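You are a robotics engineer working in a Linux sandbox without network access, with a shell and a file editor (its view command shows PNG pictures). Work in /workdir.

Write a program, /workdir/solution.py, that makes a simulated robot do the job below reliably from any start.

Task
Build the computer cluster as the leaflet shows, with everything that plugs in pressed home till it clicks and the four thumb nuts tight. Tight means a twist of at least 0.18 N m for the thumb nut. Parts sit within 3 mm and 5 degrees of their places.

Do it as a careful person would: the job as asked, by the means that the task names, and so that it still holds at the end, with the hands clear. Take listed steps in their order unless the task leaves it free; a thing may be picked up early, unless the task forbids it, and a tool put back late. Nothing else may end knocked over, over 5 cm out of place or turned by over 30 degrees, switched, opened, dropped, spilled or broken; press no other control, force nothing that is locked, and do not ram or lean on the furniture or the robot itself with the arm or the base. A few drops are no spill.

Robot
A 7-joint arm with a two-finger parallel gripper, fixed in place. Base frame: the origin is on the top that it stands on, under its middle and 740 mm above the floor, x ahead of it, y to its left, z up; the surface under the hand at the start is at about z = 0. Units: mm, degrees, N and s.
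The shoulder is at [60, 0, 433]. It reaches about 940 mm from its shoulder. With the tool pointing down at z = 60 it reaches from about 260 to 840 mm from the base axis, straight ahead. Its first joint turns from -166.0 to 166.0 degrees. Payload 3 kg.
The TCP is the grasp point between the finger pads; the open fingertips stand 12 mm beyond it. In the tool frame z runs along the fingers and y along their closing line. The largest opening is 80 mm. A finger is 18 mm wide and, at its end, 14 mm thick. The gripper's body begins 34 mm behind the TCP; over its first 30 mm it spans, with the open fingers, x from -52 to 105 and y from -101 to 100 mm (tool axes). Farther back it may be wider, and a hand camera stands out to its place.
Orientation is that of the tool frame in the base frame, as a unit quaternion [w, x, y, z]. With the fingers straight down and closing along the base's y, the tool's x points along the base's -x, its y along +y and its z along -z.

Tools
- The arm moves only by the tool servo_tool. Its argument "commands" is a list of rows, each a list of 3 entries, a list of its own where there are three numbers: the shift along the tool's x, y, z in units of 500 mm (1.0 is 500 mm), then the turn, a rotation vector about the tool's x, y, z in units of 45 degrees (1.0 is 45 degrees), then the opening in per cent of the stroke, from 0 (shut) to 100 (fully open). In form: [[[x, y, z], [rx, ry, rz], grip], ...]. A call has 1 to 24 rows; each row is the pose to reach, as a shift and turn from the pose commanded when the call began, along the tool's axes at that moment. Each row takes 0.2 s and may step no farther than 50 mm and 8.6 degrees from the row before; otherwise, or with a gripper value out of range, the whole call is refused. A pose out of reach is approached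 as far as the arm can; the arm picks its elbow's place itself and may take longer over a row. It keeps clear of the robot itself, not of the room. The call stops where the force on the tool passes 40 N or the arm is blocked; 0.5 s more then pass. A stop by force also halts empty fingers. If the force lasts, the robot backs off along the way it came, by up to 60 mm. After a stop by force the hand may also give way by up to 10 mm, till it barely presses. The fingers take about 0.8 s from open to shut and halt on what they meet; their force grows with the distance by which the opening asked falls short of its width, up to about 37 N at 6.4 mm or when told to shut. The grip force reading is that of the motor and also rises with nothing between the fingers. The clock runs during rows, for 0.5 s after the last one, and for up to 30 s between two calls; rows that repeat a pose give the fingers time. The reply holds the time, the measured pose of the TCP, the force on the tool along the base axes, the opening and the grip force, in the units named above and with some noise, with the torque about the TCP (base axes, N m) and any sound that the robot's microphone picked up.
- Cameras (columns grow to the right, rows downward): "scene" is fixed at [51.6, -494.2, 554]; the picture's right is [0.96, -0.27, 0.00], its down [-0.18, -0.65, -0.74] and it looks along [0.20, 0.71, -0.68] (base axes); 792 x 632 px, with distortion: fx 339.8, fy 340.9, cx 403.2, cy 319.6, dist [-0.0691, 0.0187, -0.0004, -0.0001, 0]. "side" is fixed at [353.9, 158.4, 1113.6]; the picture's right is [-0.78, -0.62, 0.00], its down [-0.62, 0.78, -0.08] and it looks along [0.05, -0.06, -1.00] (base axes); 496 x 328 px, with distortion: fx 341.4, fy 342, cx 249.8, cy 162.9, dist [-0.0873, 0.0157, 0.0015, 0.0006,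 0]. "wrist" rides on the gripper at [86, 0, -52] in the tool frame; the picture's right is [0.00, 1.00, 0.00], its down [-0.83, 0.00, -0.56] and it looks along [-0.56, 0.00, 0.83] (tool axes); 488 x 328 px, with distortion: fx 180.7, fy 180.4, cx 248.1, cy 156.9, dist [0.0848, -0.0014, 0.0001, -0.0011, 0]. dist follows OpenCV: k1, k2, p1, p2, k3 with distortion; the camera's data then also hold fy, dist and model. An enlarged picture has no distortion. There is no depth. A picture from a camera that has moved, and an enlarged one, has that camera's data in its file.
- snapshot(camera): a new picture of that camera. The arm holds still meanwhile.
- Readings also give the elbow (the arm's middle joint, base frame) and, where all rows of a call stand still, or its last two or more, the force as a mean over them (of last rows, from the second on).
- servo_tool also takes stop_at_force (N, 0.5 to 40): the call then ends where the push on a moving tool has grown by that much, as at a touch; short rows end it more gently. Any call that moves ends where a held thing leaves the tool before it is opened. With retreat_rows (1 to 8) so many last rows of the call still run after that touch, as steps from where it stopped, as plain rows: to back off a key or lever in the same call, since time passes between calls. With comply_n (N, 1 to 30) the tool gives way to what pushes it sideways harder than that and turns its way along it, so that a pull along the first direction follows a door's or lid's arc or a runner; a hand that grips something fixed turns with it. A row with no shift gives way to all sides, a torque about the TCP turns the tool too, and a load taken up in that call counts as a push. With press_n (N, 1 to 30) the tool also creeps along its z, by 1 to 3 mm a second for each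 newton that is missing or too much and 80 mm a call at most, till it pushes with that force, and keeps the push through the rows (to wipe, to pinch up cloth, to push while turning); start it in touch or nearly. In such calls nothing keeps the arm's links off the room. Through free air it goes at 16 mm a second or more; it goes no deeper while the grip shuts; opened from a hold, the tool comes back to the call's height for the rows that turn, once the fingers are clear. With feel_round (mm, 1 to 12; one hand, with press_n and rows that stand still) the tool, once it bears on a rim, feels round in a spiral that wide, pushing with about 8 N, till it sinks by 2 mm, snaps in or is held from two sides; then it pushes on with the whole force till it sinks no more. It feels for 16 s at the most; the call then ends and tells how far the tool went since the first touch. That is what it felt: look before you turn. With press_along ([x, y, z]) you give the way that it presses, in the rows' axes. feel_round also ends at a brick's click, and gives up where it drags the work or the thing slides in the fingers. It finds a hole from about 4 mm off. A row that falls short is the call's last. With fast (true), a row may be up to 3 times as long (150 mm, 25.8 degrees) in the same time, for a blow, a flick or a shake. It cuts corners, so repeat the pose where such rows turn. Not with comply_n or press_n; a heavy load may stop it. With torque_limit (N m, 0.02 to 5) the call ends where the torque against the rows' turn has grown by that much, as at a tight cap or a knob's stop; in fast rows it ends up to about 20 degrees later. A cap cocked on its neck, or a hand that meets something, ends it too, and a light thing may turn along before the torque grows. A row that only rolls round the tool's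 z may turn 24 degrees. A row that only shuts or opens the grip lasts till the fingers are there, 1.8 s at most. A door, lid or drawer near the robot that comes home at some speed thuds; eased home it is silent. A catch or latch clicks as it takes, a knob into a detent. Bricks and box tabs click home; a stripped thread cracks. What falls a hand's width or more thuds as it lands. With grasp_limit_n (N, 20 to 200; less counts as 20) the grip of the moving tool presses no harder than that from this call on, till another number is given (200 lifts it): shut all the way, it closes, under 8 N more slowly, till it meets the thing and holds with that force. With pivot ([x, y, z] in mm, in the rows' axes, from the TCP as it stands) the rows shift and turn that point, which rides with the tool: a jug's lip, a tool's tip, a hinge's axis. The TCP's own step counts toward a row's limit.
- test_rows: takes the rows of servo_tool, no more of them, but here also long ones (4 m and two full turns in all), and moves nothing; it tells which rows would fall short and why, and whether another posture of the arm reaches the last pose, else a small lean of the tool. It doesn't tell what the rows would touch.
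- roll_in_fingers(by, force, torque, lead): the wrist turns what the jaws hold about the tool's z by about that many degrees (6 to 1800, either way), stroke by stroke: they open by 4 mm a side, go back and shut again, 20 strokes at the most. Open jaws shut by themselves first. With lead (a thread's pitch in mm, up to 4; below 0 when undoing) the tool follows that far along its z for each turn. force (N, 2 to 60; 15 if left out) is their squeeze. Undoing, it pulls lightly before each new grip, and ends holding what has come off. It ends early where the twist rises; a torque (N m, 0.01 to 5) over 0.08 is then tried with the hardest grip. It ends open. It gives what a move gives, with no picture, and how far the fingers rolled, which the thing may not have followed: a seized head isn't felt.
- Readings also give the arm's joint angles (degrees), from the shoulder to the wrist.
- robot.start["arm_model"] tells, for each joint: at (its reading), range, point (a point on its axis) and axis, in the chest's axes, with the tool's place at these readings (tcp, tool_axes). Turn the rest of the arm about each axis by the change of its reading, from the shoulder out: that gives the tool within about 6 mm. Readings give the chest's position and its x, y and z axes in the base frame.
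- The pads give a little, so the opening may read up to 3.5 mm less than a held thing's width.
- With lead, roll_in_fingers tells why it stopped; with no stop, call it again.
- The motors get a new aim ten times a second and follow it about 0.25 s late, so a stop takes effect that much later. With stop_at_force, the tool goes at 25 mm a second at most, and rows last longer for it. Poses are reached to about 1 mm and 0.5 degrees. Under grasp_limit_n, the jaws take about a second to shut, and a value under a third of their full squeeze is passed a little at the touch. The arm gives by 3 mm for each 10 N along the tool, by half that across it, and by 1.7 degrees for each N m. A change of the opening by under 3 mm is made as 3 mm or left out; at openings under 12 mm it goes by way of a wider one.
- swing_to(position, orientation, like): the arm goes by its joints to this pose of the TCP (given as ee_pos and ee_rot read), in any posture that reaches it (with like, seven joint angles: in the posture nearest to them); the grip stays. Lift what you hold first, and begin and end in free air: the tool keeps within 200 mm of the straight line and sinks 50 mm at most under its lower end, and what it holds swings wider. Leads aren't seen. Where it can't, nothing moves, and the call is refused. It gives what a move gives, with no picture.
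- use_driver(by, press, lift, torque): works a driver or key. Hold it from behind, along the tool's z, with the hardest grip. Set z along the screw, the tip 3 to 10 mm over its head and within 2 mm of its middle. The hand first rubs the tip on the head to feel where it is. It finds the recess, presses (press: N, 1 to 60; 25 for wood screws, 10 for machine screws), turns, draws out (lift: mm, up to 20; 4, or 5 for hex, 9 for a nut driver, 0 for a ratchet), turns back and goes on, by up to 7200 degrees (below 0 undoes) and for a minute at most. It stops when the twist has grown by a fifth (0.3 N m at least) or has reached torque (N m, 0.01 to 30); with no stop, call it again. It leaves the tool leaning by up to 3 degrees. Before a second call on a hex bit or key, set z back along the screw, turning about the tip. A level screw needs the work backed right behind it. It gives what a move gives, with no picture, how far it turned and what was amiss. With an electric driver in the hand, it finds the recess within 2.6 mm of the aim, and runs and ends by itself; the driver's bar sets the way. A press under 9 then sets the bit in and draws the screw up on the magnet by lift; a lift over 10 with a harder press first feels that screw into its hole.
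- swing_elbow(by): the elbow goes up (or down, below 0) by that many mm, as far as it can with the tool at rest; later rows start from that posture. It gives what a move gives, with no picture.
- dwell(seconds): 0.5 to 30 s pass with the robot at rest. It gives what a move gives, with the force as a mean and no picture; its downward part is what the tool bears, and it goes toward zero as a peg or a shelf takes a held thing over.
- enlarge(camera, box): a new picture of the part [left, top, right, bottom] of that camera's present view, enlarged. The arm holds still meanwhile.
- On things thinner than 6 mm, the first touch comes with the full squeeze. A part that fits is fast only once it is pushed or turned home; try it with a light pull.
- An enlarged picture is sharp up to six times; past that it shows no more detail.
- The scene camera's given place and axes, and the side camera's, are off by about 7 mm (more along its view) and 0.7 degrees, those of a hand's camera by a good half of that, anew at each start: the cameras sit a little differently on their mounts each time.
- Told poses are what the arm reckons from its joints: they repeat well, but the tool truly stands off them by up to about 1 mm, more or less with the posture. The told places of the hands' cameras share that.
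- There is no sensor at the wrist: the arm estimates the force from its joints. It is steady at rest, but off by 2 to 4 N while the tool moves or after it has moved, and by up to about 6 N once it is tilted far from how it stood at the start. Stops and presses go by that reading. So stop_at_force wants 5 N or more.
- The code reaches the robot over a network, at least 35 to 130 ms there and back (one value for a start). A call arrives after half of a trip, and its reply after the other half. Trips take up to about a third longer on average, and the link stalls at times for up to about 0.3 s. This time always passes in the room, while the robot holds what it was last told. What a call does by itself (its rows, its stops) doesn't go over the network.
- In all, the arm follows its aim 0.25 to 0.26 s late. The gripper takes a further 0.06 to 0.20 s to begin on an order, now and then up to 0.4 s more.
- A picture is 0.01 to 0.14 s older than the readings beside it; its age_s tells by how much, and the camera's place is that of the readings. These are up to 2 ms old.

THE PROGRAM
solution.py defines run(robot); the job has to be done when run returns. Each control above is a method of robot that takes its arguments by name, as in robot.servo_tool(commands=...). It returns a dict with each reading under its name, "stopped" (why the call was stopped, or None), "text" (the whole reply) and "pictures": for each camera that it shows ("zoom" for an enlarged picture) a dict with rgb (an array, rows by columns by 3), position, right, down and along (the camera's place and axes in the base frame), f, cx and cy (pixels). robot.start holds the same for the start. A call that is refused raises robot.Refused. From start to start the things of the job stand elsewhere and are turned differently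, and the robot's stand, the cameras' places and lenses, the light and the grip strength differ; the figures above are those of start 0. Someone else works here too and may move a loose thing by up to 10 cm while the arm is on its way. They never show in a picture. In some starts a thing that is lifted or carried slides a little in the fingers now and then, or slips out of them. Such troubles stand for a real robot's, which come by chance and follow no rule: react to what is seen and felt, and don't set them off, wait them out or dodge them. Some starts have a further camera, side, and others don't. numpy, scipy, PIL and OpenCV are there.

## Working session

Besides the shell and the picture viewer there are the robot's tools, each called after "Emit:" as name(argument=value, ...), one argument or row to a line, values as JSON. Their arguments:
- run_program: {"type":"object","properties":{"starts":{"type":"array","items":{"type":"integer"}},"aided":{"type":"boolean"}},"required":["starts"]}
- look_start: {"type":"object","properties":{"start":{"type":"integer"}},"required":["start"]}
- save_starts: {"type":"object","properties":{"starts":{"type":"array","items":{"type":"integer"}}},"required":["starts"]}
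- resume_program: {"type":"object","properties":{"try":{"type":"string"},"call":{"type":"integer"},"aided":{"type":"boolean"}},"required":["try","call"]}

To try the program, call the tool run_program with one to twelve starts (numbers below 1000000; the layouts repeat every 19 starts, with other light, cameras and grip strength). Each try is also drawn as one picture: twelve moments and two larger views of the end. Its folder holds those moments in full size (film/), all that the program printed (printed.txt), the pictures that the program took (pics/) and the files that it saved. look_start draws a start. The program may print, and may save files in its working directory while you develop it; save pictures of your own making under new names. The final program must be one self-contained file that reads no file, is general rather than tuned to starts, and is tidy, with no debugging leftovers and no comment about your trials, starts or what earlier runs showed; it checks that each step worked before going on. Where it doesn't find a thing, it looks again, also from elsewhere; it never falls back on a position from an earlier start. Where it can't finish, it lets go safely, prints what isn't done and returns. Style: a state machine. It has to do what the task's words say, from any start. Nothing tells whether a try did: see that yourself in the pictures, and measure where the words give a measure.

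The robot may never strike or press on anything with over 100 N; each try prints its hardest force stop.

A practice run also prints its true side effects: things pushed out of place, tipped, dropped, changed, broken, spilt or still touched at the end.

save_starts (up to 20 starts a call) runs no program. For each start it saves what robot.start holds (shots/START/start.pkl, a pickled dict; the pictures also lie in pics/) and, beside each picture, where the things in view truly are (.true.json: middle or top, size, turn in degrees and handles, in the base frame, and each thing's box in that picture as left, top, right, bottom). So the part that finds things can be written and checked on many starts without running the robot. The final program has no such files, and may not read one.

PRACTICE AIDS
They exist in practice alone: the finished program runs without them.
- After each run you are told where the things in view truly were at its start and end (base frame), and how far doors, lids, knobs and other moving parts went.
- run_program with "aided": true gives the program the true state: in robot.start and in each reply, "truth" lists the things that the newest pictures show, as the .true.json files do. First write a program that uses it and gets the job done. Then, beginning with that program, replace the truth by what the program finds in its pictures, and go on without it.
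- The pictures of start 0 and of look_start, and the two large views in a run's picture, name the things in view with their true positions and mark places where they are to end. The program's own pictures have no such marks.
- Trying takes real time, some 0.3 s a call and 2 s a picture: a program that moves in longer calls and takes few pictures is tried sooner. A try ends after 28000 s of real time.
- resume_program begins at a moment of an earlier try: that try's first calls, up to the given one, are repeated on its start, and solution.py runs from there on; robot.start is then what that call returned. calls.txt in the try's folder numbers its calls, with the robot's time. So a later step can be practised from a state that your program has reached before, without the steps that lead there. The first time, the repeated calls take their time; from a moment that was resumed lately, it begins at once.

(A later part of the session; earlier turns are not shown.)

```bash
cd /workdir/dev; cat p7_arm.py p8_eyes.py x_log.py
```

```text
# ----------------------------------------------------------------------------- the robot's controls

class Fault(Exception):
    """A step did not work."""


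class Arm:
    """Sends the robot its orders and keeps its last readings."""

    def __init__(self, robot):
        self.robot, self.chain, self.grip = robot, Chain(robot.start), 100.0
        self.read(robot.start)
        self.lens = robot.start["pictures"]["wrist"]
        self.mount = np.eye(4)
        self.seat = inverse(self.tool) @ camera_of(self.lens)
        self.still = True

    def read(self, reply):
        w, x, y, z = reply["ee_rot"]
        self.tool = pose(reply["ee_pos"], Rotation.from_quat([x, y, z, w]).as_matrix())
        self.q, self.opening = np.array(reply["joint angles"]), reply["grip_width"]
        self.reply, self.still = reply, False
        return reply

    def rows(self, twists, **how):
        commands = [[(v[:3] / 500).tolist(), (v[3:] / 45).tolist(), self.grip] for v in np.array(twists, float)]
        return self.read(self.robot.servo_tool(commands=commands, **how))

    def step(self, way, pace=40.0, rest=0, **how):
        """Moves straight by a twist in the tool's frame, pace mm to a row, and rests for some rows."""
        count = np.ceil(max(np.linalg.norm(way[:3]) / pace, np.linalg.norm(way[3:]) / min(8, pace / 2), 1))
        count = int(min(count, 24 - rest))
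        return self.rows([way * min(k / count, 1) for k in range(1, count + rest + 1)], **how)

    def glide(self, goal, pace=40.0, rest=0, **how):
        return self.step(twist(inverse(self.tool) @ goal), pace, rest, **how)

    def settle(self, goal, **how):
        """Moves to a pose, and corrects what the servo leaves of the way."""
        for _ in range(3):
            if np.all(np.array(apart(self.tool, goal)) < (0.15, 0.12)) or self.glide(goal, 20, 1, **how)["stopped"]:
                break

    def roll(self, degrees, advance=0.0, **how):
        """Turns the hand about its own axis while it advances along it. Gives how far it turned."""
        before, count = self.tool, int(np.ceil(abs(degrees) / 23)) or 1
        self.rows([np.array([0, 0, advance, 0, 0, degrees]) * k / count for k in range(1, count + 1)], **how)
        return (heading((inverse(before) @ self.tool)[:, 0]) - degrees / 2 + 180) % 360 - 180 + degrees / 2

    def wait(self, rows=1, **how):
        return self.rows(np.zeros((rows, 6)), **how)

    def set_jaws(self, opening, **how):
        self.grip = float(np.clip(100 * opening / STROKE, 0, 100))
        self.wait(2, **how)

    def swing(self, goal, q, splits=3):
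        """Goes by the joints to a pose in a posture; a swing that is refused is tried in halves. Gives whether it went."""
        x, y, z, w = Rotation.from_matrix(goal[:3, :3]).as_quat()
        try:
            self.read(self.robot.swing_to(position=goal[:3, 3].tolist(), orientation=[w, x, y, z], like=q.tolist()))
        except self.robot.Refused:
            middle = (self.q + q) / 2
            return splits > 0 and self.swing(self.chain.tool(middle), middle, splits - 1) and self.swing(goal, q, splits - 1)
        return not self.reply["stopped"] and apart(self.tool, goal)[0] < 10

    def pixel(self, points, tool):
        """Where points show in the camera's plain picture."""
        c = carry(inverse(tool @ self.seat @ self.mount), points)
        ray = c[..., :2] / np.maximum(c[..., 2:], 1)
        bulge = 1 + self.lens["dist"][0] * (ray * ray).sum(-1, keepdims=True)
        return ray * bulge * self.lens["f"] + [self.lens["cx"], self.lens["cy"]]

    def picture(self, pixel, zoom):
        """An enlarged picture round a pixel of the plain one."""
        if not self.still:
            self.wait()
        size = np.array(self.lens["rgb"].shape[1::-1])
        half = size / np.clip(zoom, 1.05, 6) / 2
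        middle = np.clip(pixel, half, size - half)
        box = np.r_[middle - half, middle + half].round().astype(int).tolist()
        reply = self.robot.enlarge(camera="wrist", box=box)
        self.still = True
        return View(reply["pictures"]["zoom"], self.tool, self.opening, self.seat, self.mount)

    def picture_of(self, points):
        """The closest picture that holds all these points."""
        pixels, size = self.pixel(points, self.tool), self.lens["rgb"].shape[1::-1]
        lo, hi = np.clip(pixels.min(0), 0, size), np.clip(pixels.max(0), 0, size)
        return self.picture((lo + hi) / 2, (size / (hi - lo + 6)).min())


# ----------------------------------------------------------------------------- going and looking

class Worker(Arm):
    """The arm in its room: it gets about and looks at things."""

    def __init__(self, robot):
        super().__init__(robot)
        self.room, self.white, self.absent = Room(self.chain), None, []
        self.load, self.imprint, self.width = None, None, 0.0

    def rise_to_air(self):
        rise = self.room.headroom(self.tool, self.opening, self.load)
        if rise:
            self.glide(moved(self.tool, rise * EZ), 15)
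            self.check_load()

    def travel(self, goal, q):
        """Goes to a pose of the tool in some posture: straight up into free air, across by the joints, and straight down."""
        self.rise_to_air()
        drop = self.room.headroom(goal, self.opening, self.load)
        high = moved(goal, drop * EZ)
        q = self.room.bent(q, [high])[0] if drop else q
        stops = self.room.route(self.q, q, self.opening, self.load)
        log('   travel', drop, stops and len(stops))
        for stop, tool in [(stop, self.chain.tool(stop)) for stop in (stops or [])[:-1]] + [(q, high)]:
            there = stops is not None and self.swing(tool, stop)
            self.check_load()
            if not there:
                self.room.refused = np.vstack([self.room.refused, stop])
                raise Fault("the arm did not get through")
        if drop and self.glide(goal, 15, stop_at_force=12)["stopped"]:
            raise Fault("the hand met something")

    def check_load(self):
        if self.load and self.opening < self.width - 4:
            raise Fault(f"the {self.load[0].kind} is not in the fingers")

    def picture(self, pixel, zoom):
        view = super().picture(pixel, zoom)
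        view.prepare(self.white, self.room.hidden)
        return view

    def survey(self, station, tiles, places, reach=640):
        """Pictures of some places from high above a station, out to some reach; tiles of them fill the camera's width."""
        views, size = [], np.array(self.lens["rgb"].shape[1::-1])
        out = (station - self.chain.shoulder) * [1, 1, 0]
        eye = self.chain.shoulder * [1, 1, 0] + unit(out) * np.clip(np.linalg.norm(out), 330, 520) + 530 * EZ
        tools = [pointing(0 * EZ, heading(out) + roll) for roll in (-95, 0, 95)]
        tools = np.array([moved(tool, eye - (tool @ self.seat)[:3, 3]) for tool in tools])
        tools = tools[np.argsort(np.linalg.norm(tools[:, :3, 0] - self.tool[:3, 0], axis=1))]
        places = places[~self.room.hidden(places, eye) & (np.linalg.norm((places - eye)[:, :2], axis=1) < reach)]
        pixels = np.array([self.pixel(places, tool) for tool in tools])
        aside = np.abs(pixels / size - [0.5, 0.4]).max(-1)
        for tool, row in zip(tools, aside):
            row += hand_at(STROKE).hides(carry(inverse(tool), places), self.seat[:3, 3], 4)
        covered = aside.min(0) > 0.5
        for k, tool in enumerate(tools):
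            (q,), (cost,) = self.room.follow([[tool]], self.q)
            if cost == np.inf or (~covered & (aside.argmin(0) == k)).sum() < 3:
                continue
            self.travel(tool, q)
            for tile in lattice(*(spread(0, end, end / tiles) for end in size)):
                seen = (np.abs(pixels[k] - tile) <= size / tiles / 2).all(1) & (aside[k] < 1)
                if (seen & ~covered & (aside.argmin(0) == k)).sum() > 2:
                    views.append(self.picture(tile, 0.94 * tiles))
                    covered |= seen
        return views

    def look_round(self, points, height, count):
        """Pictures of some points from several sides, the TCP about height away from them."""
        middle, views = points.mean(0), []
        tools = np.array([moved(lean @ pointing(height * EZ, yaw), middle) for lean in LEANS for yaw in range(0, 360, 45)])
        tools = tools[self.room.air(tools, self.opening, self.load) > 15]
        eyes = (tools @ self.seat)[:, :3, 3]
        cost = np.array([6 * self.room.hidden(points, eye).mean() for eye in eyes]) + 3 * (1 + tools[:, 2, 2])
        for _ in range(count):
            q, effort = self.room.follow(tools[:, None], self.q)
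            best = np.argmin(cost + effort)
            if cost[best] + effort[best] == np.inf:
                raise Fault("no place to look from")
            self.travel(tools[best], q[best])
            views.append(self.picture_of(points))
            cost += np.array([max(0, 36 - angle(eye - middle, eyes[best] - middle)) / 6 for eye in eyes])
        return views

    def calibrate(self, board):
        """Finds how the camera sits on its mount, from pictures of the board."""
        model, views = board.model, self.look_round(board.corners, 250, 4) + self.look_round(board.corners, 150, 4)
        for reach in (10.0, 3.0, 1.5):
            marks, fits = model.corners * [0.6, 0.6, 1], []
            for view in views:
                at = polish(model, board.at, [view], (reach / 2,) * 3 + (0.01, 0.01, reach / 5), 0.4 * reach) if reach > 5 else board.at
                at, support = fit(model, at, [view], (30, 30, 30, 1, 1, 30), min(reach, 4))
                fits.append((view.project(carry(at, marks)), support / view.scale(board.middle)))

            def errors(x):
                at, rows = board.at @ untwist(x[6:]), []
                for view, (pixels, weight) in zip(views, fits):
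                    view.aim(untwist(x[:6]))
                    rows += list(weight * (view.project(carry(at, marks)) - pixels).ravel())
                return np.r_[rows, x[:6] / [20, 20, 20, 2, 2, 2], 0.5 * carry(at, model.corners[::2])[:, 2]]

            x = least_squares(errors, np.r_[twist(self.mount), np.zeros(6)], loss="soft_l1", f_scale=0.2).x
            miss = np.median(np.abs(errors(x)))
            self.mount, board.at = untwist(x[:6]), board.at @ untwist(x[6:])
        log('calib', x[:6], miss, np.array([w * v.scale(board.middle) for v, (_, w) in zip(views, fits)]))
        return miss < 0.4

    def find(self, wanted, views, rests=1, places=None):
        """Adds to the room the things of some kinds that these pictures show; one that was absent is the same again."""
        room, places = self.room, places or self.room.places
        for view in views:
            view.discount(room.things)
        plates = [] if set(wanted) & set(FURNITURE) else room.things
        found = hunt(wanted, rests, lambda step: grounded(places(step), plates), views, room.things)
        for new in found:
            thing = next((old for old in self.absent if old.kind == new.kind), new)
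            self.absent = [old for old in self.absent if old is not thing]
            room.things.append(thing)
            sides = HALF_TURNS if thing.kind in ("base", "deck") else [UPRIGHT]
            room.shift(thing, min((new.at @ side for side in sides), key=lambda at: apart(at, thing.at)[1]))
            thing.score, thing.doubt = new.score, DOUBT
        return found

    def look_closely(self, thing):
        """Measures a thing anew from near by. Gives whether it is still about where it was believed to be."""
        kind, model, others = thing.kind, thing.model, self.room.but(thing)
        if kind in FURNITURE:
            views = self.look_round(thing.corners, 200, 3)
            scatter = (4, 4, 2, 1.5, 1.5, 2) if thing.loose else (5, 5, 0.01, 0.01, 0.01, 2.5)
        else:
            views = self.look_round(thing.middle + lattice([-1, 1], [-1, 1], [0]) * (model.radius + 12), 125, 2)
            scatter = (3, 3, 3, 5, 5, 5)
        for view in views:
            view.discount(others)
        if thing.site:
            at, support = fit(model, thing.at, views, (3, 3, 1, 1, 1, 2) if thing.loose else (9, 9, 1, 0.3, 0.3, 5), 3, self.room.near(thing, 20))
            keep(f'close {kind}', views, [Thing(kind, at)])
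            log('close in site', kind, round(support, 2), twist(inverse(thing.at) @ at))
            if support > (0.5 if thing.loose else 0.62):
                self.room.shift(thing, at)
                thing.doubt = 0.0
                return True
            thing.site = None if thing.loose else thing.site
        found = judged(kind, polish(model, thing.at, views, scatter, 2, lambda poses: oddness(kind, poses)), views, others)
        if found.score < SURE and thing.loose:
            found = best_of([found, recognise(kind, rests_of(kind), thing.middle, views, others)])
        keep(f'close {kind}', views, [found])
        log('close', kind, found.middle, round(found.score, 2), 'moved', np.array(apart(thing.at, found.at)), 'up', found.at[2])
        if found.score < (FAIR if thing.loose else 0.4):
            return False
        self.room.shift(thing, levelled(found))
        thing.doubt, thing.score = 0.0, max(found.score, SURE)
        return True

    def match(self, thing, view, spot, doubt, reach=2.5, aside=0.0):
        """The pose of a thing that best fits one picture round a spot, and how well; it may lie some mm aside."""
        if self.load:
            self.load[0].at = self.tool @ inverse(self.load[1])
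        covers = [other for other in self.room.but(thing) if other.distance(np.linspace(view.eye, spot, 5)).min() < 80]
        frame = pose(spot, thing.at[:3, :3] if thing.kind in FURNITURE else AXES)
        at, support = fit(thing.model, thing.at, [view], doubt, reach, covers, frame)
        for offset in lattice([-aside, 0, aside], [-aside, 0, aside], [0]):
            if offset.any() and support < 0.55:
                other, better = fit(thing.model, moved(thing.at, offset), [view], doubt, reach, covers, frame)
                at, support = (other, better) if better > support + 0.08 else (at, support)
        keep(f'glance {thing.kind}', [view], [Thing(thing.kind, at)] + ([self.load[0]] if self.load else []))
        log('glance', thing.kind, round(support, 2), carry(at @ inverse(thing.at), spot) - spot, twist(inverse(thing.at) @ at)[3:])
        return at, support

    def glance(self, thing, doubt):
        """The same, for a new picture of the whole thing from where the hand is."""
        return self.match(thing, self.picture_of(thing.corners), thing.middle, doubt)

    def load_picture(self):
        """A picture of the thing in the hand."""
        self.check_load()
        thing, grip = self.load
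        thing.at = self.tool @ inverse(grip)
        view = self.picture_of(thing.corners)
        view.prepare(self.white, None)
        return view

    def note_load(self, view, covers=(), doubt=0.4):
        """Measures how the thing lies between the fingers, and notes how it looks there."""
        thing, before = self.load[0], self.load[0].at
        thing.at, support = fit(thing.model, thing.at, [view], doubt * np.array([1, 0.5, 1, 1, 3, 1]), 1.2, covers, self.tool)
        self.load, self.imprint = (thing, inverse(thing.at) @ self.tool), Imprint(thing.model, thing.at, view, covers)
        keep(f'note {thing.kind}', [view], [thing])
        log('note', thing.kind, round(support, 2), twist(inverse(self.tool) @ thing.at @ inverse(before) @ self.tool), self.opening)

    def track_load(self, view=None):
        """Follows the thing between the fingers. Gives whether it has slid; if it can't be followed it is in doubt."""
        view, thing = view or self.load_picture(), self.load[0]
        before, corners = thing.at, thing.corners
        at, likeness = self.imprint.find(thing.at, view)
        if likeness > 0.4:
            thing.at, self.load = at, (thing, inverse(at) @ self.tool)
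        slid = np.linalg.norm(thing.corners - corners, axis=1).max() > 1.5 or (likeness <= 0.4 and not thing.doubt)
        thing.doubt = thing.doubt if likeness > 0.4 else DOUBT
        keep(f'load {thing.kind}', [view], [thing])
        log('load', thing.kind, round(likeness, 2), twist(inverse(self.tool) @ thing.at @ inverse(before) @ self.tool)[[0, 2, 4]], self.opening, 'SLID' * int(slid))
        return slid


import pickle, time, os, io, glob, resource
np.set_printoptions(precision=2, suppress=True, linewidth=200)
LOG = open('log.txt', 'w'); T0 = time.time(); NOW = {'calls': 0, 'pics': 0, 'time': 0}
os.makedirs('k', exist_ok=True)
def log(*a):
    print(*a, file=LOG, flush=True)
def describe(m):
    out = f'{m.cost:.1f} w{m.width:.0f} tcp{np.round(m.grip[:3,3]).astype(int)} -> {m.stops[-1].site.use}'
    for st in m.stops:
        tool = st.at @ m.grip; out += f' {np.degrees(np.arccos(-tool[2,2].clip(-1,1)))*np.sign(tool[2,0]+1e-3):.0f}° {st.at[:3,3].round()}'
    return out
class Pk(pickle.Pickler):
    def persistent_id(self, o):
        if isinstance(o, Model): return ('model', next(k for k, m in MODELS.items() if m is o))
        if isinstance(o, type) and globals().get(o.__name__) is o and o.__module__ == Thing.__module__: return ('class', o.__name__)
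        if isinstance(o, Timed): return ('robot', 0)
class Up(pickle.Unpickler):
    def persistent_load(self, p):
        return MODELS[p[1]] if p[0] == 'model' else globals()[p[1]] if p[0] == 'class' else NOW['robot']
def keep(name, views, things):
    keys = ('rgb','f','centre','size','told','tool','opening','camera','eye','axes','white'); NOW['pics'] += 1
    pickle.dump(([{k: x for k, x in v.__dict__.items() if k in keys} for v in views], [(t.kind, t.at) for t in things],
                 [(t.kind, t.at) for t in NOW['builder'].room.things]), open(f"k/{NOW['pics']:04d}_{name.replace(' ', '_')}.pkl", 'wb'))
    print(f"[{NOW['pics']}]", end=' ', file=LOG)
def mark(builder, state):
    NOW['builder'] = builder
    log(f"== {state.__name__} call {NOW['calls']} t {NOW['time']:.0f} wall {time.time()-T0:.0f} cpu {time.process_time():.0f} {resource.getrusage(0).ru_maxrss//1000}MB")
    os.makedirs('ck', exist_ok=True)
    stop = state.__name__ == 'uncover' or builder.troubles - NOW.setdefault('t0', builder.troubles) > 12 or time.time() - T0 > WALL * 60
    Pk(open(f"ck/{NOW['calls']}_{NOW['time']:.2f}_{NOW['pics']:04d}.pkl", 'wb')).dump((builder, state.__name__, NOW['calls'], builder.reply['ee_pos']))
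    if stop: log('EARLY STOP'); builder.report(); raise Halt
class Halt(BaseException): pass
WALL = 60
class Timed:
    def __init__(self, robot):
        self.robot, self.start, self.Refused = robot, robot.start, robot.Refused
    def __getattr__(self, name):
        def call(**k):
            try: r = getattr(self.robot, name)(**k)
            except self.Refused as e:
                log('   REFUSED', NOW['calls'], name, {n: np.round(x, 3).tolist() for n, x in k.items() if n != 'commands' and not isinstance(x, str)}, 'from', NOW['builder'].q, e); raise
            NOW['calls'] += 1
            NOW['time'] = r.get('time', NOW['time'])
            odd = {n: x for n, x in r.items() if x and n not in ('time','ee_pos','ee_rot','force','torque','grip_width','gripper_force','joint angles','elbow','chest position','chest axes','text','pictures','mean force') and not n.startswith(('joints allow', 'stops so far', 'stopped in'))}
            if odd: log('   !', NOW['calls'], name, {n: x for n, x in k.items() if n not in ('commands', 'position', 'orientation', 'like')}, {n: x[:60] if isinstance(x, str) else x for n, x in odd.items()}, r.get('force'))
            with open('replies.txt', 'a') as f: print(NOW['calls'], name, {n: x for n, x in k.items() if n != 'commands'}, np.array(k['commands'][-1][0]) * 500 if 'commands' in k else '', r['text'].replace('\n', ' | '), file=f)
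            return r
        return call
plain_run = run
def run(robot):
    try: dev_run(robot)
    except Halt: pass
def dev_run(robot):
    NOW['robot'] = Timed(robot); NOW['time'] = robot.start.get('time', 9)
    if NOW['time'] < 1: return plain_run(NOW['robot'])
    f = sorted(glob.glob('/workdir/runs/%s/ck/%s_*.pkl' % RESUME))[-1]
    builder, state, NOW['calls'], place = Up(open(f, 'rb')).load()
    log('resumed', f); NOW['builder'] = builder
    for k, x in Builder.__dict__.get('FRESH', {}).items(): builder.__dict__.setdefault(k, x)
    if 'experiment' in globals(): return experiment(builder)
    builder.run(getattr(builder, state))
```

```bash
cd /workdir/dev; cat p0_base.py p2_vision.py
```

```text
"""Builds the computer cluster of the leaflet with one arm and its wrist camera.

Every thing on the table has a model made of boxes and cylinders. The models are fitted to the
wrist camera's pictures, and grips and paths are planned among them. Plug-in parts that lie flat
are first stood up in their tray's holder and then taken again from above.
Units are mm, degrees and N; a pose is a 4 x 4 matrix.
"""
import itertools
from collections import Counter, namedtuple
from functools import cached_property, lru_cache

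import cv2
import numpy as np
from scipy.optimize import least_squares
from scipy.sparse.csgraph import dijkstra
from scipy.spatial import ConvexHull
from scipy.spatial.transform import Rotation

cv2.setNumThreads(1)
EX, EY, EZ = AXES = np.eye(3)


# ----------------------------------------------------------------------------- poses

def unit(v):
    v = np.asarray(v, float)
    return v / np.maximum(np.linalg.norm(v, axis=-1, keepdims=True), 1e-9)


def pose(place=(0, 0, 0), axes=AXES):
    out = np.eye(4)
    out[:3, :3], out[:3, 3] = axes, place
    return out


def shift(x=0.0, y=0.0, z=0.0):
    return pose((x, y, z))


def turn(axis, degrees):
    return pose(axes=Rotation.from_rotvec(unit(axis) * np.radians(degrees)).as_matrix())


def flat(x, y, z, yaw):
    return shift(x, y, z) @ turn(EZ, yaw)


def inverse(t):
    return np.linalg.inv(t)


def carry(t, points):
    """Points as a pose carries them; with several poses, one set of points for each."""
    return np.asarray(points) @ np.swapaxes(t[..., :3, :3], -1, -2) + (t[:3, 3] if t.ndim == 2 else t[:, None, :3, 3])


def lowest(t, points):
    """The height of the lowest of the carried points."""
    return (t[..., 2, :3] @ np.transpose(points)).min(-1) + t[..., 2, 3]


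def moved(t, by):
    """The pose t, shifted along the base's axes."""
    return pose(t[:3, 3] + by, t[:3, :3])


def twist(t):
    """Shift and rotation vector of a pose."""
    return np.r_[t[:3, 3], Rotation.from_matrix(t[:3, :3]).as_rotvec(degrees=True)]


def untwist(v):
    return pose(v[:3], Rotation.from_rotvec(v[3:], degrees=True).as_matrix())


def apart(a, b):
    """Distance and angle between two poses."""
    v = twist(inverse(a) @ b)
    return np.linalg.norm(v[:3]), np.linalg.norm(v[3:])


def heading(v):
    return np.degrees(np.arctan2(v[1], v[0]))


def angle(a, b):
    return np.degrees(np.arccos(np.clip(np.dot(unit(a), unit(b)), -1, 1)))


def spread(lo, hi, step):
    """The middles of equal cells, no longer than step, from lo to hi."""
    n = max(1, int(np.ceil((hi - lo) / step)))
    return lo + (np.arange(n) + 0.5) * (hi - lo) / n


def lattice(*ranges):
    return np.stack(np.meshgrid(*ranges, indexing="ij"), -1).reshape(-1, len(ranges))


# ----------------------------------------------------------------------------- pictures

# hue, saturation and brightness against the table's, each from and to
COLOURS = {
    "red": ((-14, 11), (0.35, 9), (0.08, 9)), "orange": ((14, 31), (0.33, 9), (0.35, 9)),
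    "brass": ((32, 66), (0.26, 0.72), (0.3, 9)), "yellow": ((42, 62), (0.48, 9), (0.1, 9)),
    "green": ((130, 172), (0.2, 9), (0.12, 9)), "blue": ((210, 238), (0.36, 9), (0.1, 9)),
    "purple": ((256, 297), (0.28, 9), (0.1, 9)), "black": (None, (-1, 9), (-1, 0.3)),
    "dark": (None, (-1, 0.36), (-1, 0.56)), "steel": ((190, 260), (0.04, 0.3), (0.4, 1.2)),
    "pale": (None, (-1, 0.22), (0.45, 9)),
}
LOOKS_LIKE = {"yellow": ("brass",), "brass": ("yellow", "orange"), "grille": ("black", "print"), "dark": ("black",),
              "black": ("print",)}


def within(value, bounds, soft):
    return np.clip(np.minimum(value - bounds[0], bounds[1] - value) / soft + 0.5, 0, 1)


def camera_of(picture):
    axes = np.array([picture[k] for k in ("right", "down", "along")]).T
    return pose(picture["position"], Rotation.from_matrix(axes).as_matrix())


class View:
    """An enlarged picture of the wrist camera, with the hand as it stood; seat is the camera's told pose on the tool."""

    def __init__(self, picture, tool, opening, seat, mount):
        self.rgb, self.f = picture["rgb"], picture["f"]
        self.centre = np.array([picture["cx"], picture["cy"]]) - 0.5
        self.size = np.array(self.rgb.shape[1::-1])
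        self.tool, self.told, self.opening, self.hand = tool, tool @ seat, opening, hand_at(round(opening, 1))
        self.aim(mount)
        self.white, self.known, self.hidden, self.maps = None, [], None, {}

    def aim(self, mount):
        """Takes account of how the camera truly sits on its mount."""
        self.camera = self.told @ mount
        self.eye, self.axes = self.camera[:3, 3], self.camera[:3, :3]

    def prepare(self, white, hidden):
        """Sets the table's colour, and the test for which places the room's fixtures hide."""
        self.white, self.hidden, self.maps = white, hidden, {}

    def discount(self, known):
        """Sets the things whose colours are not to count for any other."""
        self.known, self.maps = known, {key: found for key, found in self.maps.items() if key[0] in ("edges", "clear") and key[1]}

    def project(self, points):
        c = (points - self.eye) @ self.axes
        return c[..., :2] / np.maximum(c[..., 2:], 1) * self.f + self.centre

    def inside(self, pixels, margin=2):
        return ((pixels >= margin) & (pixels <= self.size - 1 - margin)).all(-1)

    def shows(self, point, radius):
        return self.inside(self.project(point), -radius * self.scale(point))

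    def ground(self, pixels, z):
        """Where the rays through these pixels meet the level z."""
        ray = np.insert((pixels - self.centre) / self.f, 2, 1, axis=-1) @ self.axes.T
        return self.eye + ray * ((z - self.eye[2]) / np.minimum(ray[..., 2:], -1e-3))

    def scale(self, point):
        """Pixels to the mm at a point."""
        return self.f / max((point - self.eye) @ self.axes[:, 2], 20)

    def outline(self, shapes, grow):
        """A mask of convex shapes, each given by its corners."""
        mask = np.zeros(self.rgb.shape[:2], np.uint8)
        for corners in shapes:
            if ((corners - self.eye) @ self.axes[:, 2]).min() > 10:
                cv2.fillConvexPoly(mask, cv2.convexHull(self.project(corners).round().astype(np.int32)), 1)
        return cv2.dilate(mask, np.ones((2 * int(grow) + 1,) * 2, np.uint8))

    def packed(self, name, level):
        """A map of the picture in bytes, halved level times: its edges' directions, what is in the clear, or a colour."""
        if (name, level) not in self.maps:
            if name == "edges":
                found = self.edge_layer(level) * self.layer("clear", level)[..., None]
            elif level > 1:
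                found = cv2.pyrDown(self.layer(name, level - 1))
            elif name == "clear":
                found = self.clear_layer(level)
            else:
                found = self.colour_layer(name, level) * self.layer("clear", level)
            self.maps[name, level] = np.uint8(127.0 * found + 128.5)
        return self.maps[name, level]

    def layer(self, name, level):
        return (self.packed(name, level) - np.float32(128)) / 127

    def read(self, name, level, x, y):
        """A map's values at some of its pixels; nought outside the picture."""
        return (cv2.remap(self.packed(name, level), x, y, cv2.INTER_LINEAR, borderValue=(128, 128)) - np.float32(128)) / 127

    def reduced(self, level):
        rgb = self.rgb
        for _ in range(level):
            rgb = cv2.pyrDown(rgb)
        return np.float32(rgb)

    @lru_cache(maxsize=8)
    def tone(self, level):
        return cv2.GaussianBlur(np.log(self.reduced(level) + 40), (0, 0), 0.7 if level == 0 else 0.3)

    def clear_layer(self, level):
        clear = 1 - self.outline([carry(self.tool, finger.corners) for finger in self.hand.fingers], 2 + self.scale(self.tool[:3, 3]))
        if self.hidden:
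            rows, columns = (spread(0, end, 10) for end in self.size[::-1])
            hidden = self.hidden(self.ground(lattice(rows, columns)[:, ::-1], 10), self.eye).reshape(len(rows), -1)
            clear = clear * (1 - cv2.resize(np.float32(cv2.dilate(np.uint8(hidden), None)), tuple(self.size)))
        return clear[::level + 1, ::level + 1]

    def edge_layer(self, level):
        x, y = (cv2.Sobel(self.tone(level), -1, *order, scale=1 / 8) for order in ((1, 0), (0, 1)))
        even, odd = (cv2.transform(product, np.ones((1, 3))) for product in (x * x - y * y, 2 * x * y))
        strength = cv2.magnitude(even, odd) + (0.025 * 1.3 ** level) ** 2
        return cv2.GaussianBlur(cv2.merge([even / strength, odd / strength]), (0, 0), 0.8)

    def colour_layer(self, name, level):
        if name == "grille":
            return np.maximum(self.layer("black", level), self.layer("print", level))
        scale = self.scale(self.ground(self.size / 2, 10))
        shapes = [carry(thing.at, solid.corners) for thing in self.known if self.shows(thing.middle, thing.model.radius)
                  for solid in thing.model.solids
                  if solid.colour == name or name in LOOKS_LIKE.get(solid.colour, ()) and solid.half[2] > 1.5]
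        free = 1 - self.outline(shapes, 1 + scale)[::level + 1, ::level + 1] if shapes else 1
        rgb = self.reduced(0 if name == "print" else level)
        balanced = cv2.transform(rgb, np.c_[np.diag(1 / self.white), 2 / self.white])
        hue, saturation, brightness = cv2.split(cv2.cvtColor(balanced, cv2.COLOR_RGB2HSV))
        if name == "print":
            paper = cv2.morphologyEx(brightness, cv2.MORPH_CLOSE, np.ones((2 * int(scale + 1) + 1,) * 2, np.uint8))
            ink = within(1 - brightness / paper, (0.14, 9), 0.1) * (paper > 0.5) * (saturation < 0.25)
            ink = cv2.GaussianBlur(cv2.pyrDown(ink) if level else ink, (0, 0), 2 * scale / (level + 1))
            return within(ink, (0.17, 9), 0.2) * free
        hues, saturations, brightnesses = COLOURS[name]
        found = within(saturation, saturations, 0.4 * saturations[0] if hues else 0.1) * within(brightness, brightnesses, 0.1)
        return found * free * (within(hue - 360 * np.float32(hue > 330), hues, 5) if hues else 1)


def table_colour(views):
    pixels = np.vstack([view.rgb[::8, ::8].reshape(-1, 3) for view in views]).astype(float)
    brightness = pixels.sum(1)
    lo, hi = np.percentile(brightness, [55, 85])
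    return np.median(pixels[(brightness >= lo) & (brightness <= hi)], axis=0)


def sample(image, pixels):
    return cv2.remap(image, pixels.astype(np.float32), None, cv2.INTER_LINEAR, borderMode=cv2.BORDER_REPLICATE)


class Edges:
    """A model's edges in one view, each with the steps in tone that cross its normal."""

    def __init__(self, model, at, view, reach, covers):
        points, tangents, seen, lifted = model.edges_from(carry(inverse(at), view.eye))
        points, lifted = carry(at, points), carry(at, lifted)
        seen &= view.inside(view.project(points), 3)
        for cover, place in [(view.hand, view.tool), *((other.model, other.at) for other in covers)]:
            back = inverse(place)
            seen[seen] = ~cover.hides(carry(back, lifted[seen]), carry(back, view.eye))
        self.view, self.index, self.count = view, np.flatnonzero(seen), int(seen.sum())
        self.local = carry(inverse(at), points[seen])
        if not self.count:
            return
        self.pixels = view.project(points[seen])
        along = unit(view.project(points[seen] + tangents[seen] @ at[:3, :3].T) - self.pixels)
        self.normals = along[:, ::-1] * [-1, 1]
        span = int(np.ceil(reach)) + 2
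        line = self.pixels[:, None] + np.arange(-span, span + 1)[:, None] * self.normals[:, None]
        profile = sum(sample(view.tone(0), line + s * along[:, None]) for s in (-2, 0, 2)) / 3
        step = np.linalg.norm(profile[:, 2:] - profile[:, :-2], axis=2) / 2
        before, here, after = step[:, :-2], step[:, 1:-1], step[:, 2:]
        bend = np.minimum(before - 2 * here + after, -1e-6)
        self.offsets = np.arange(2 - span, span - 1) + np.clip((before - after) / (2 * bend), -0.5, 0.5)
        self.strength = np.where((here >= before) & (here > after), here ** 2 / (here ** 2 + 0.02 ** 2), 0)
        self.strength *= (here / step.max(1, keepdims=True).clip(1e-6)) ** 0.3

    def misses(self, at, width):
        """For each point the way to the likeliest step (pixels), and how much that step counts."""
        now = ((self.view.project(carry(at, self.local)) - self.pixels) * self.normals).sum(1)
        way = self.offsets - now[:, None]
        worth = self.strength * np.exp(-0.5 * (way / width) ** 2)
        best = np.arange(self.count), worth.argmax(1)
        return way[best], worth[best]

    def slopes(self, at, frame):
        """How the points move along their normals with a small twist in the given frame."""
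        view, points = self.view, carry(at, self.local)
        c = (points - view.eye) @ view.axes
        push = np.c_[self.normals, -(self.normals * c[:, :2]).sum(1) / c[:, 2]] * (view.f / c[:, 2:])
        push = push @ view.axes.T @ frame[:3, :3]
        return np.c_[push, np.cross(carry(inverse(frame), points), push) * np.radians(1)]


FREE = (30, 30, 30, 30, 30, 30)
LEVEL = (30, 30, 0.02, 0.01, 0.01, 30)


def fit(model, at, views, doubt=FREE, reach=3.0, covers=(), frame=None):
    """Moves a model till its edges lie on the pictures' edges.

    doubt holds how far the pose may be off along and about the axes of frame (the model's own if not given),
    reach how many mm the edges are looked for; covers are things that may hide some. Gives the pose and the share of the edges that were met.
    """
    hinge = shift(*model.middle) if frame is None else inverse(at) @ frame
    start, stiffness, support = at @ hinge, 1 / np.square(doubt), 0.0
    for part in (1.0, 0.45, 0.2):
        widths = [max(reach * part * view.scale(at[:3, 3]), 1.6) / 2 for view in views]
        found = [(Edges(model, at, view, 2.5 * width, covers), width) for view, width in zip(views, widths)]
        found = [(edges, width) for edges, width in found if edges.count > 3]
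        if not found:
            return at, 0.0
        for _ in range(4):
            normal, pull = np.diag(stiffness), -stiffness * twist(inverse(start) @ at @ hinge)
            for edges, width in found:
                way, worth = edges.misses(at, width)
                slopes = edges.slopes(at, at @ hinge)
                weighted = slopes.T * (worth / width ** 2 * min(1, 40 / edges.count))
                normal, pull = normal + weighted @ slopes, pull + weighted @ way
            at = at @ hinge @ untwist(np.linalg.solve(normal, pull)) @ inverse(hinge)
        support = np.concatenate([edges.misses(at, 1.0)[1] for edges, _ in found]).mean()
    return at, float(support)


def likeness(model, poses, views, grain, samples=60):
    """How well the model, in each of many like poses, explains the pictures; grain is the mm that don't matter.

    With fewer than ten samples only the colours count.
    """
    outline, due = np.zeros((2, len(poses)))
    met, weights = np.zeros((2, len(model.colours), len(poses)))
    middles = carry(poses, [model.middle])[:, 0]
    for view in views:
        rows = np.flatnonzero(view.inside(view.project(middles), -model.radius * view.scale(view.ground(view.size / 2, 10))))
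        if not len(rows):
            continue
        middle = middles[rows].mean(0)
        level = int(np.clip(np.round(np.log2(grain * view.scale(middle) / 1.6)), 0, 5))
        sight = unit(view.eye - middle) @ poses[rows[0], :3, :3]
        rims, ends, patches = model.look_from(tuple(np.round(sight * 4)), samples)
        lens = np.array([[view.f, 0, view.centre[0]], [0, view.f, view.centre[1]], [0, 0, 2 ** level]]) @ inverse(view.camera)[:3]
        lens = np.float32(lens @ poses[rows]).transpose(1, 0, 2).reshape(-1, 4)

        def project(points):
            x, y, z = (lens @ points).reshape(3, len(rows), -1)
            z = 1 / np.maximum(z, 1)
            return x * z, y * z

        x, y = project(rims)
        right, bottom = (view.size - 1) / 2 ** level
        share = (view.read("clear", level, x, y) + ((x >= 0) & (y >= 0) & (x <= right) & (y <= bottom))).mean(1) / 2
        due[rows] += share
        for name, points, weight in patches:
            met[model.colours.index(name), rows] += weight * view.read(name, level, *project(points)).mean(1)
            weights[model.colours.index(name), rows] += weight * share
        if samples >= 10:
            found = view.read("edges", level, x, y)
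            x, y = np.subtract(project(ends), (x, y))
            outline[rows] += ((found[..., 0] * (y * y - x * x) - found[..., 1] * (2 * x * y)) / (x * x + y * y + 1e-6)).mean(1)
    shares = np.clip(met / (weights + 1e-3), 0, 1)
    colour = np.exp((weights * np.log(shares + 0.05)).sum(0) / (weights.sum(0) + 1e-3)) - 0.05
    like_table = weights[np.equal(model.colours, "pale")].sum(0) / (weights.sum(0) + 1e-3)
    colour = colour.clip(0) * np.minimum(weights.sum(0) / 0.9, 1) * (1 - 0.7 * like_table ** 4)
    return np.sqrt(colour * outline.clip(0) / np.maximum(due, 0.9)) if samples >= 10 else colour


def polish(model, at, views, scatter, grain, cost=lambda poses: 0, axes=AXES):
    """Improves a pose by rounds of random trials; scatter holds the mm and degrees of the first, in the given axes."""
    random, scatter = np.random.default_rng(0), np.array(scatter, float)
    for _ in range(6):
        trials = random.normal(size=(160, 6)) * scatter * np.minimum(np.arange(160), 1)[:, None]
        poses = nudged(at, model.middle, trials, axes)
        scores = likeness(model, poses, views, grain) - cost(poses)
        best = trials[np.argsort(-scores)[:14]]
        at = nudged(at, model.middle, best[:6].mean(0, keepdims=True), axes)[0]
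        scatter, grain = 0.35 * scatter + 0.65 * best.std(0), grain * 0.85
    return at


def nudged(at, middle, twists, axes):
    """Many poses: at, shifted along some axes and turned about them through its point middle."""
    poses = np.tile(at, (len(twists), 1, 1))
    poses[:, :3, :3] = Rotation.from_rotvec(twists[:, 3:] @ axes.T, degrees=True).as_matrix() @ at[:3, :3]
    poses[:, :3, 3] = carry(at, middle) + twists[:, :3] @ axes.T - poses[:, :3, :3] @ middle
    return poses


class Imprint:
    """How a thing in the hand looks: points on it, evenly spread in a picture, and the edges that show at them."""

    def __init__(self, model, at, view, covers=()):
        points = np.vstack([solid.skin_samples(model.step / 7, rim=True) for solid in model.solids if solid.hard])
        points = np.random.default_rng(0).permutation(points[view.inside(view.project(carry(at, points[:, :3])), 4)])[:30000]
        points = carry(at, points[:, :3] + 0.3 * points[:, 3:])
        for cover, place in [(model, at), (view.hand, view.tool), *((other.model, other.at) for other in covers)]:
            points = points[~cover.hides(carry(inverse(place), points), carry(inverse(place), view.eye))]
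        self.marks = {}
        for level, cell in ((1, 3), (3, 8)):
            even = points[np.sort(np.unique(view.project(points) // cell, axis=0, return_index=True)[1])[:1000 * 4 // (level + 1)]]
            self.marks[level] = carry(inverse(at), even), self.edges(even[None], view, level)[0]

    def edges(self, points, view, level):
        x, y = np.float32(view.project(points) / 2 ** level).transpose(2, 0, 1).copy()
        return unit(view.read("edges", level, x, y).reshape(len(points), -1))

    def find(self, at, view):
        """The pose to which the thing has slid between the pads, if it has, and how well that matches."""
        def tried(start, reach, count, level):
            ticks, (points, edges) = np.linspace(-reach, reach, count), self.marks[level]
            poses = nudged(start, pivot, lattice(ticks, [0], ticks, [0], 2 * ticks, [0]), view.tool[:3, :3])
            ways = np.linalg.norm(carry(poses, points[:50]) - carry(at, points[:50]), axis=2).mean(1)
            scores = np.concatenate([self.edges(carry(some, points), view, level) @ edges for some in np.array_split(poses, count)])
            best = np.argmax(scores - 0.03 * np.sqrt(ways))
            return poses[best], scores[best]

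        pivot = carry(inverse(at), view.tool[:3, 3])
        found = [(at, tried(at, 0.15, 3, 1)[1] + 0.02)]
        for start in (at, tried(at, 14, 17, 3)[0]):
            for reach in (1.5, 0.6, 0.2):
                start, score = tried(start, reach, 7, 1)
            found.append((start, score))
        return max(found, key=lambda pair: pair[1])
```

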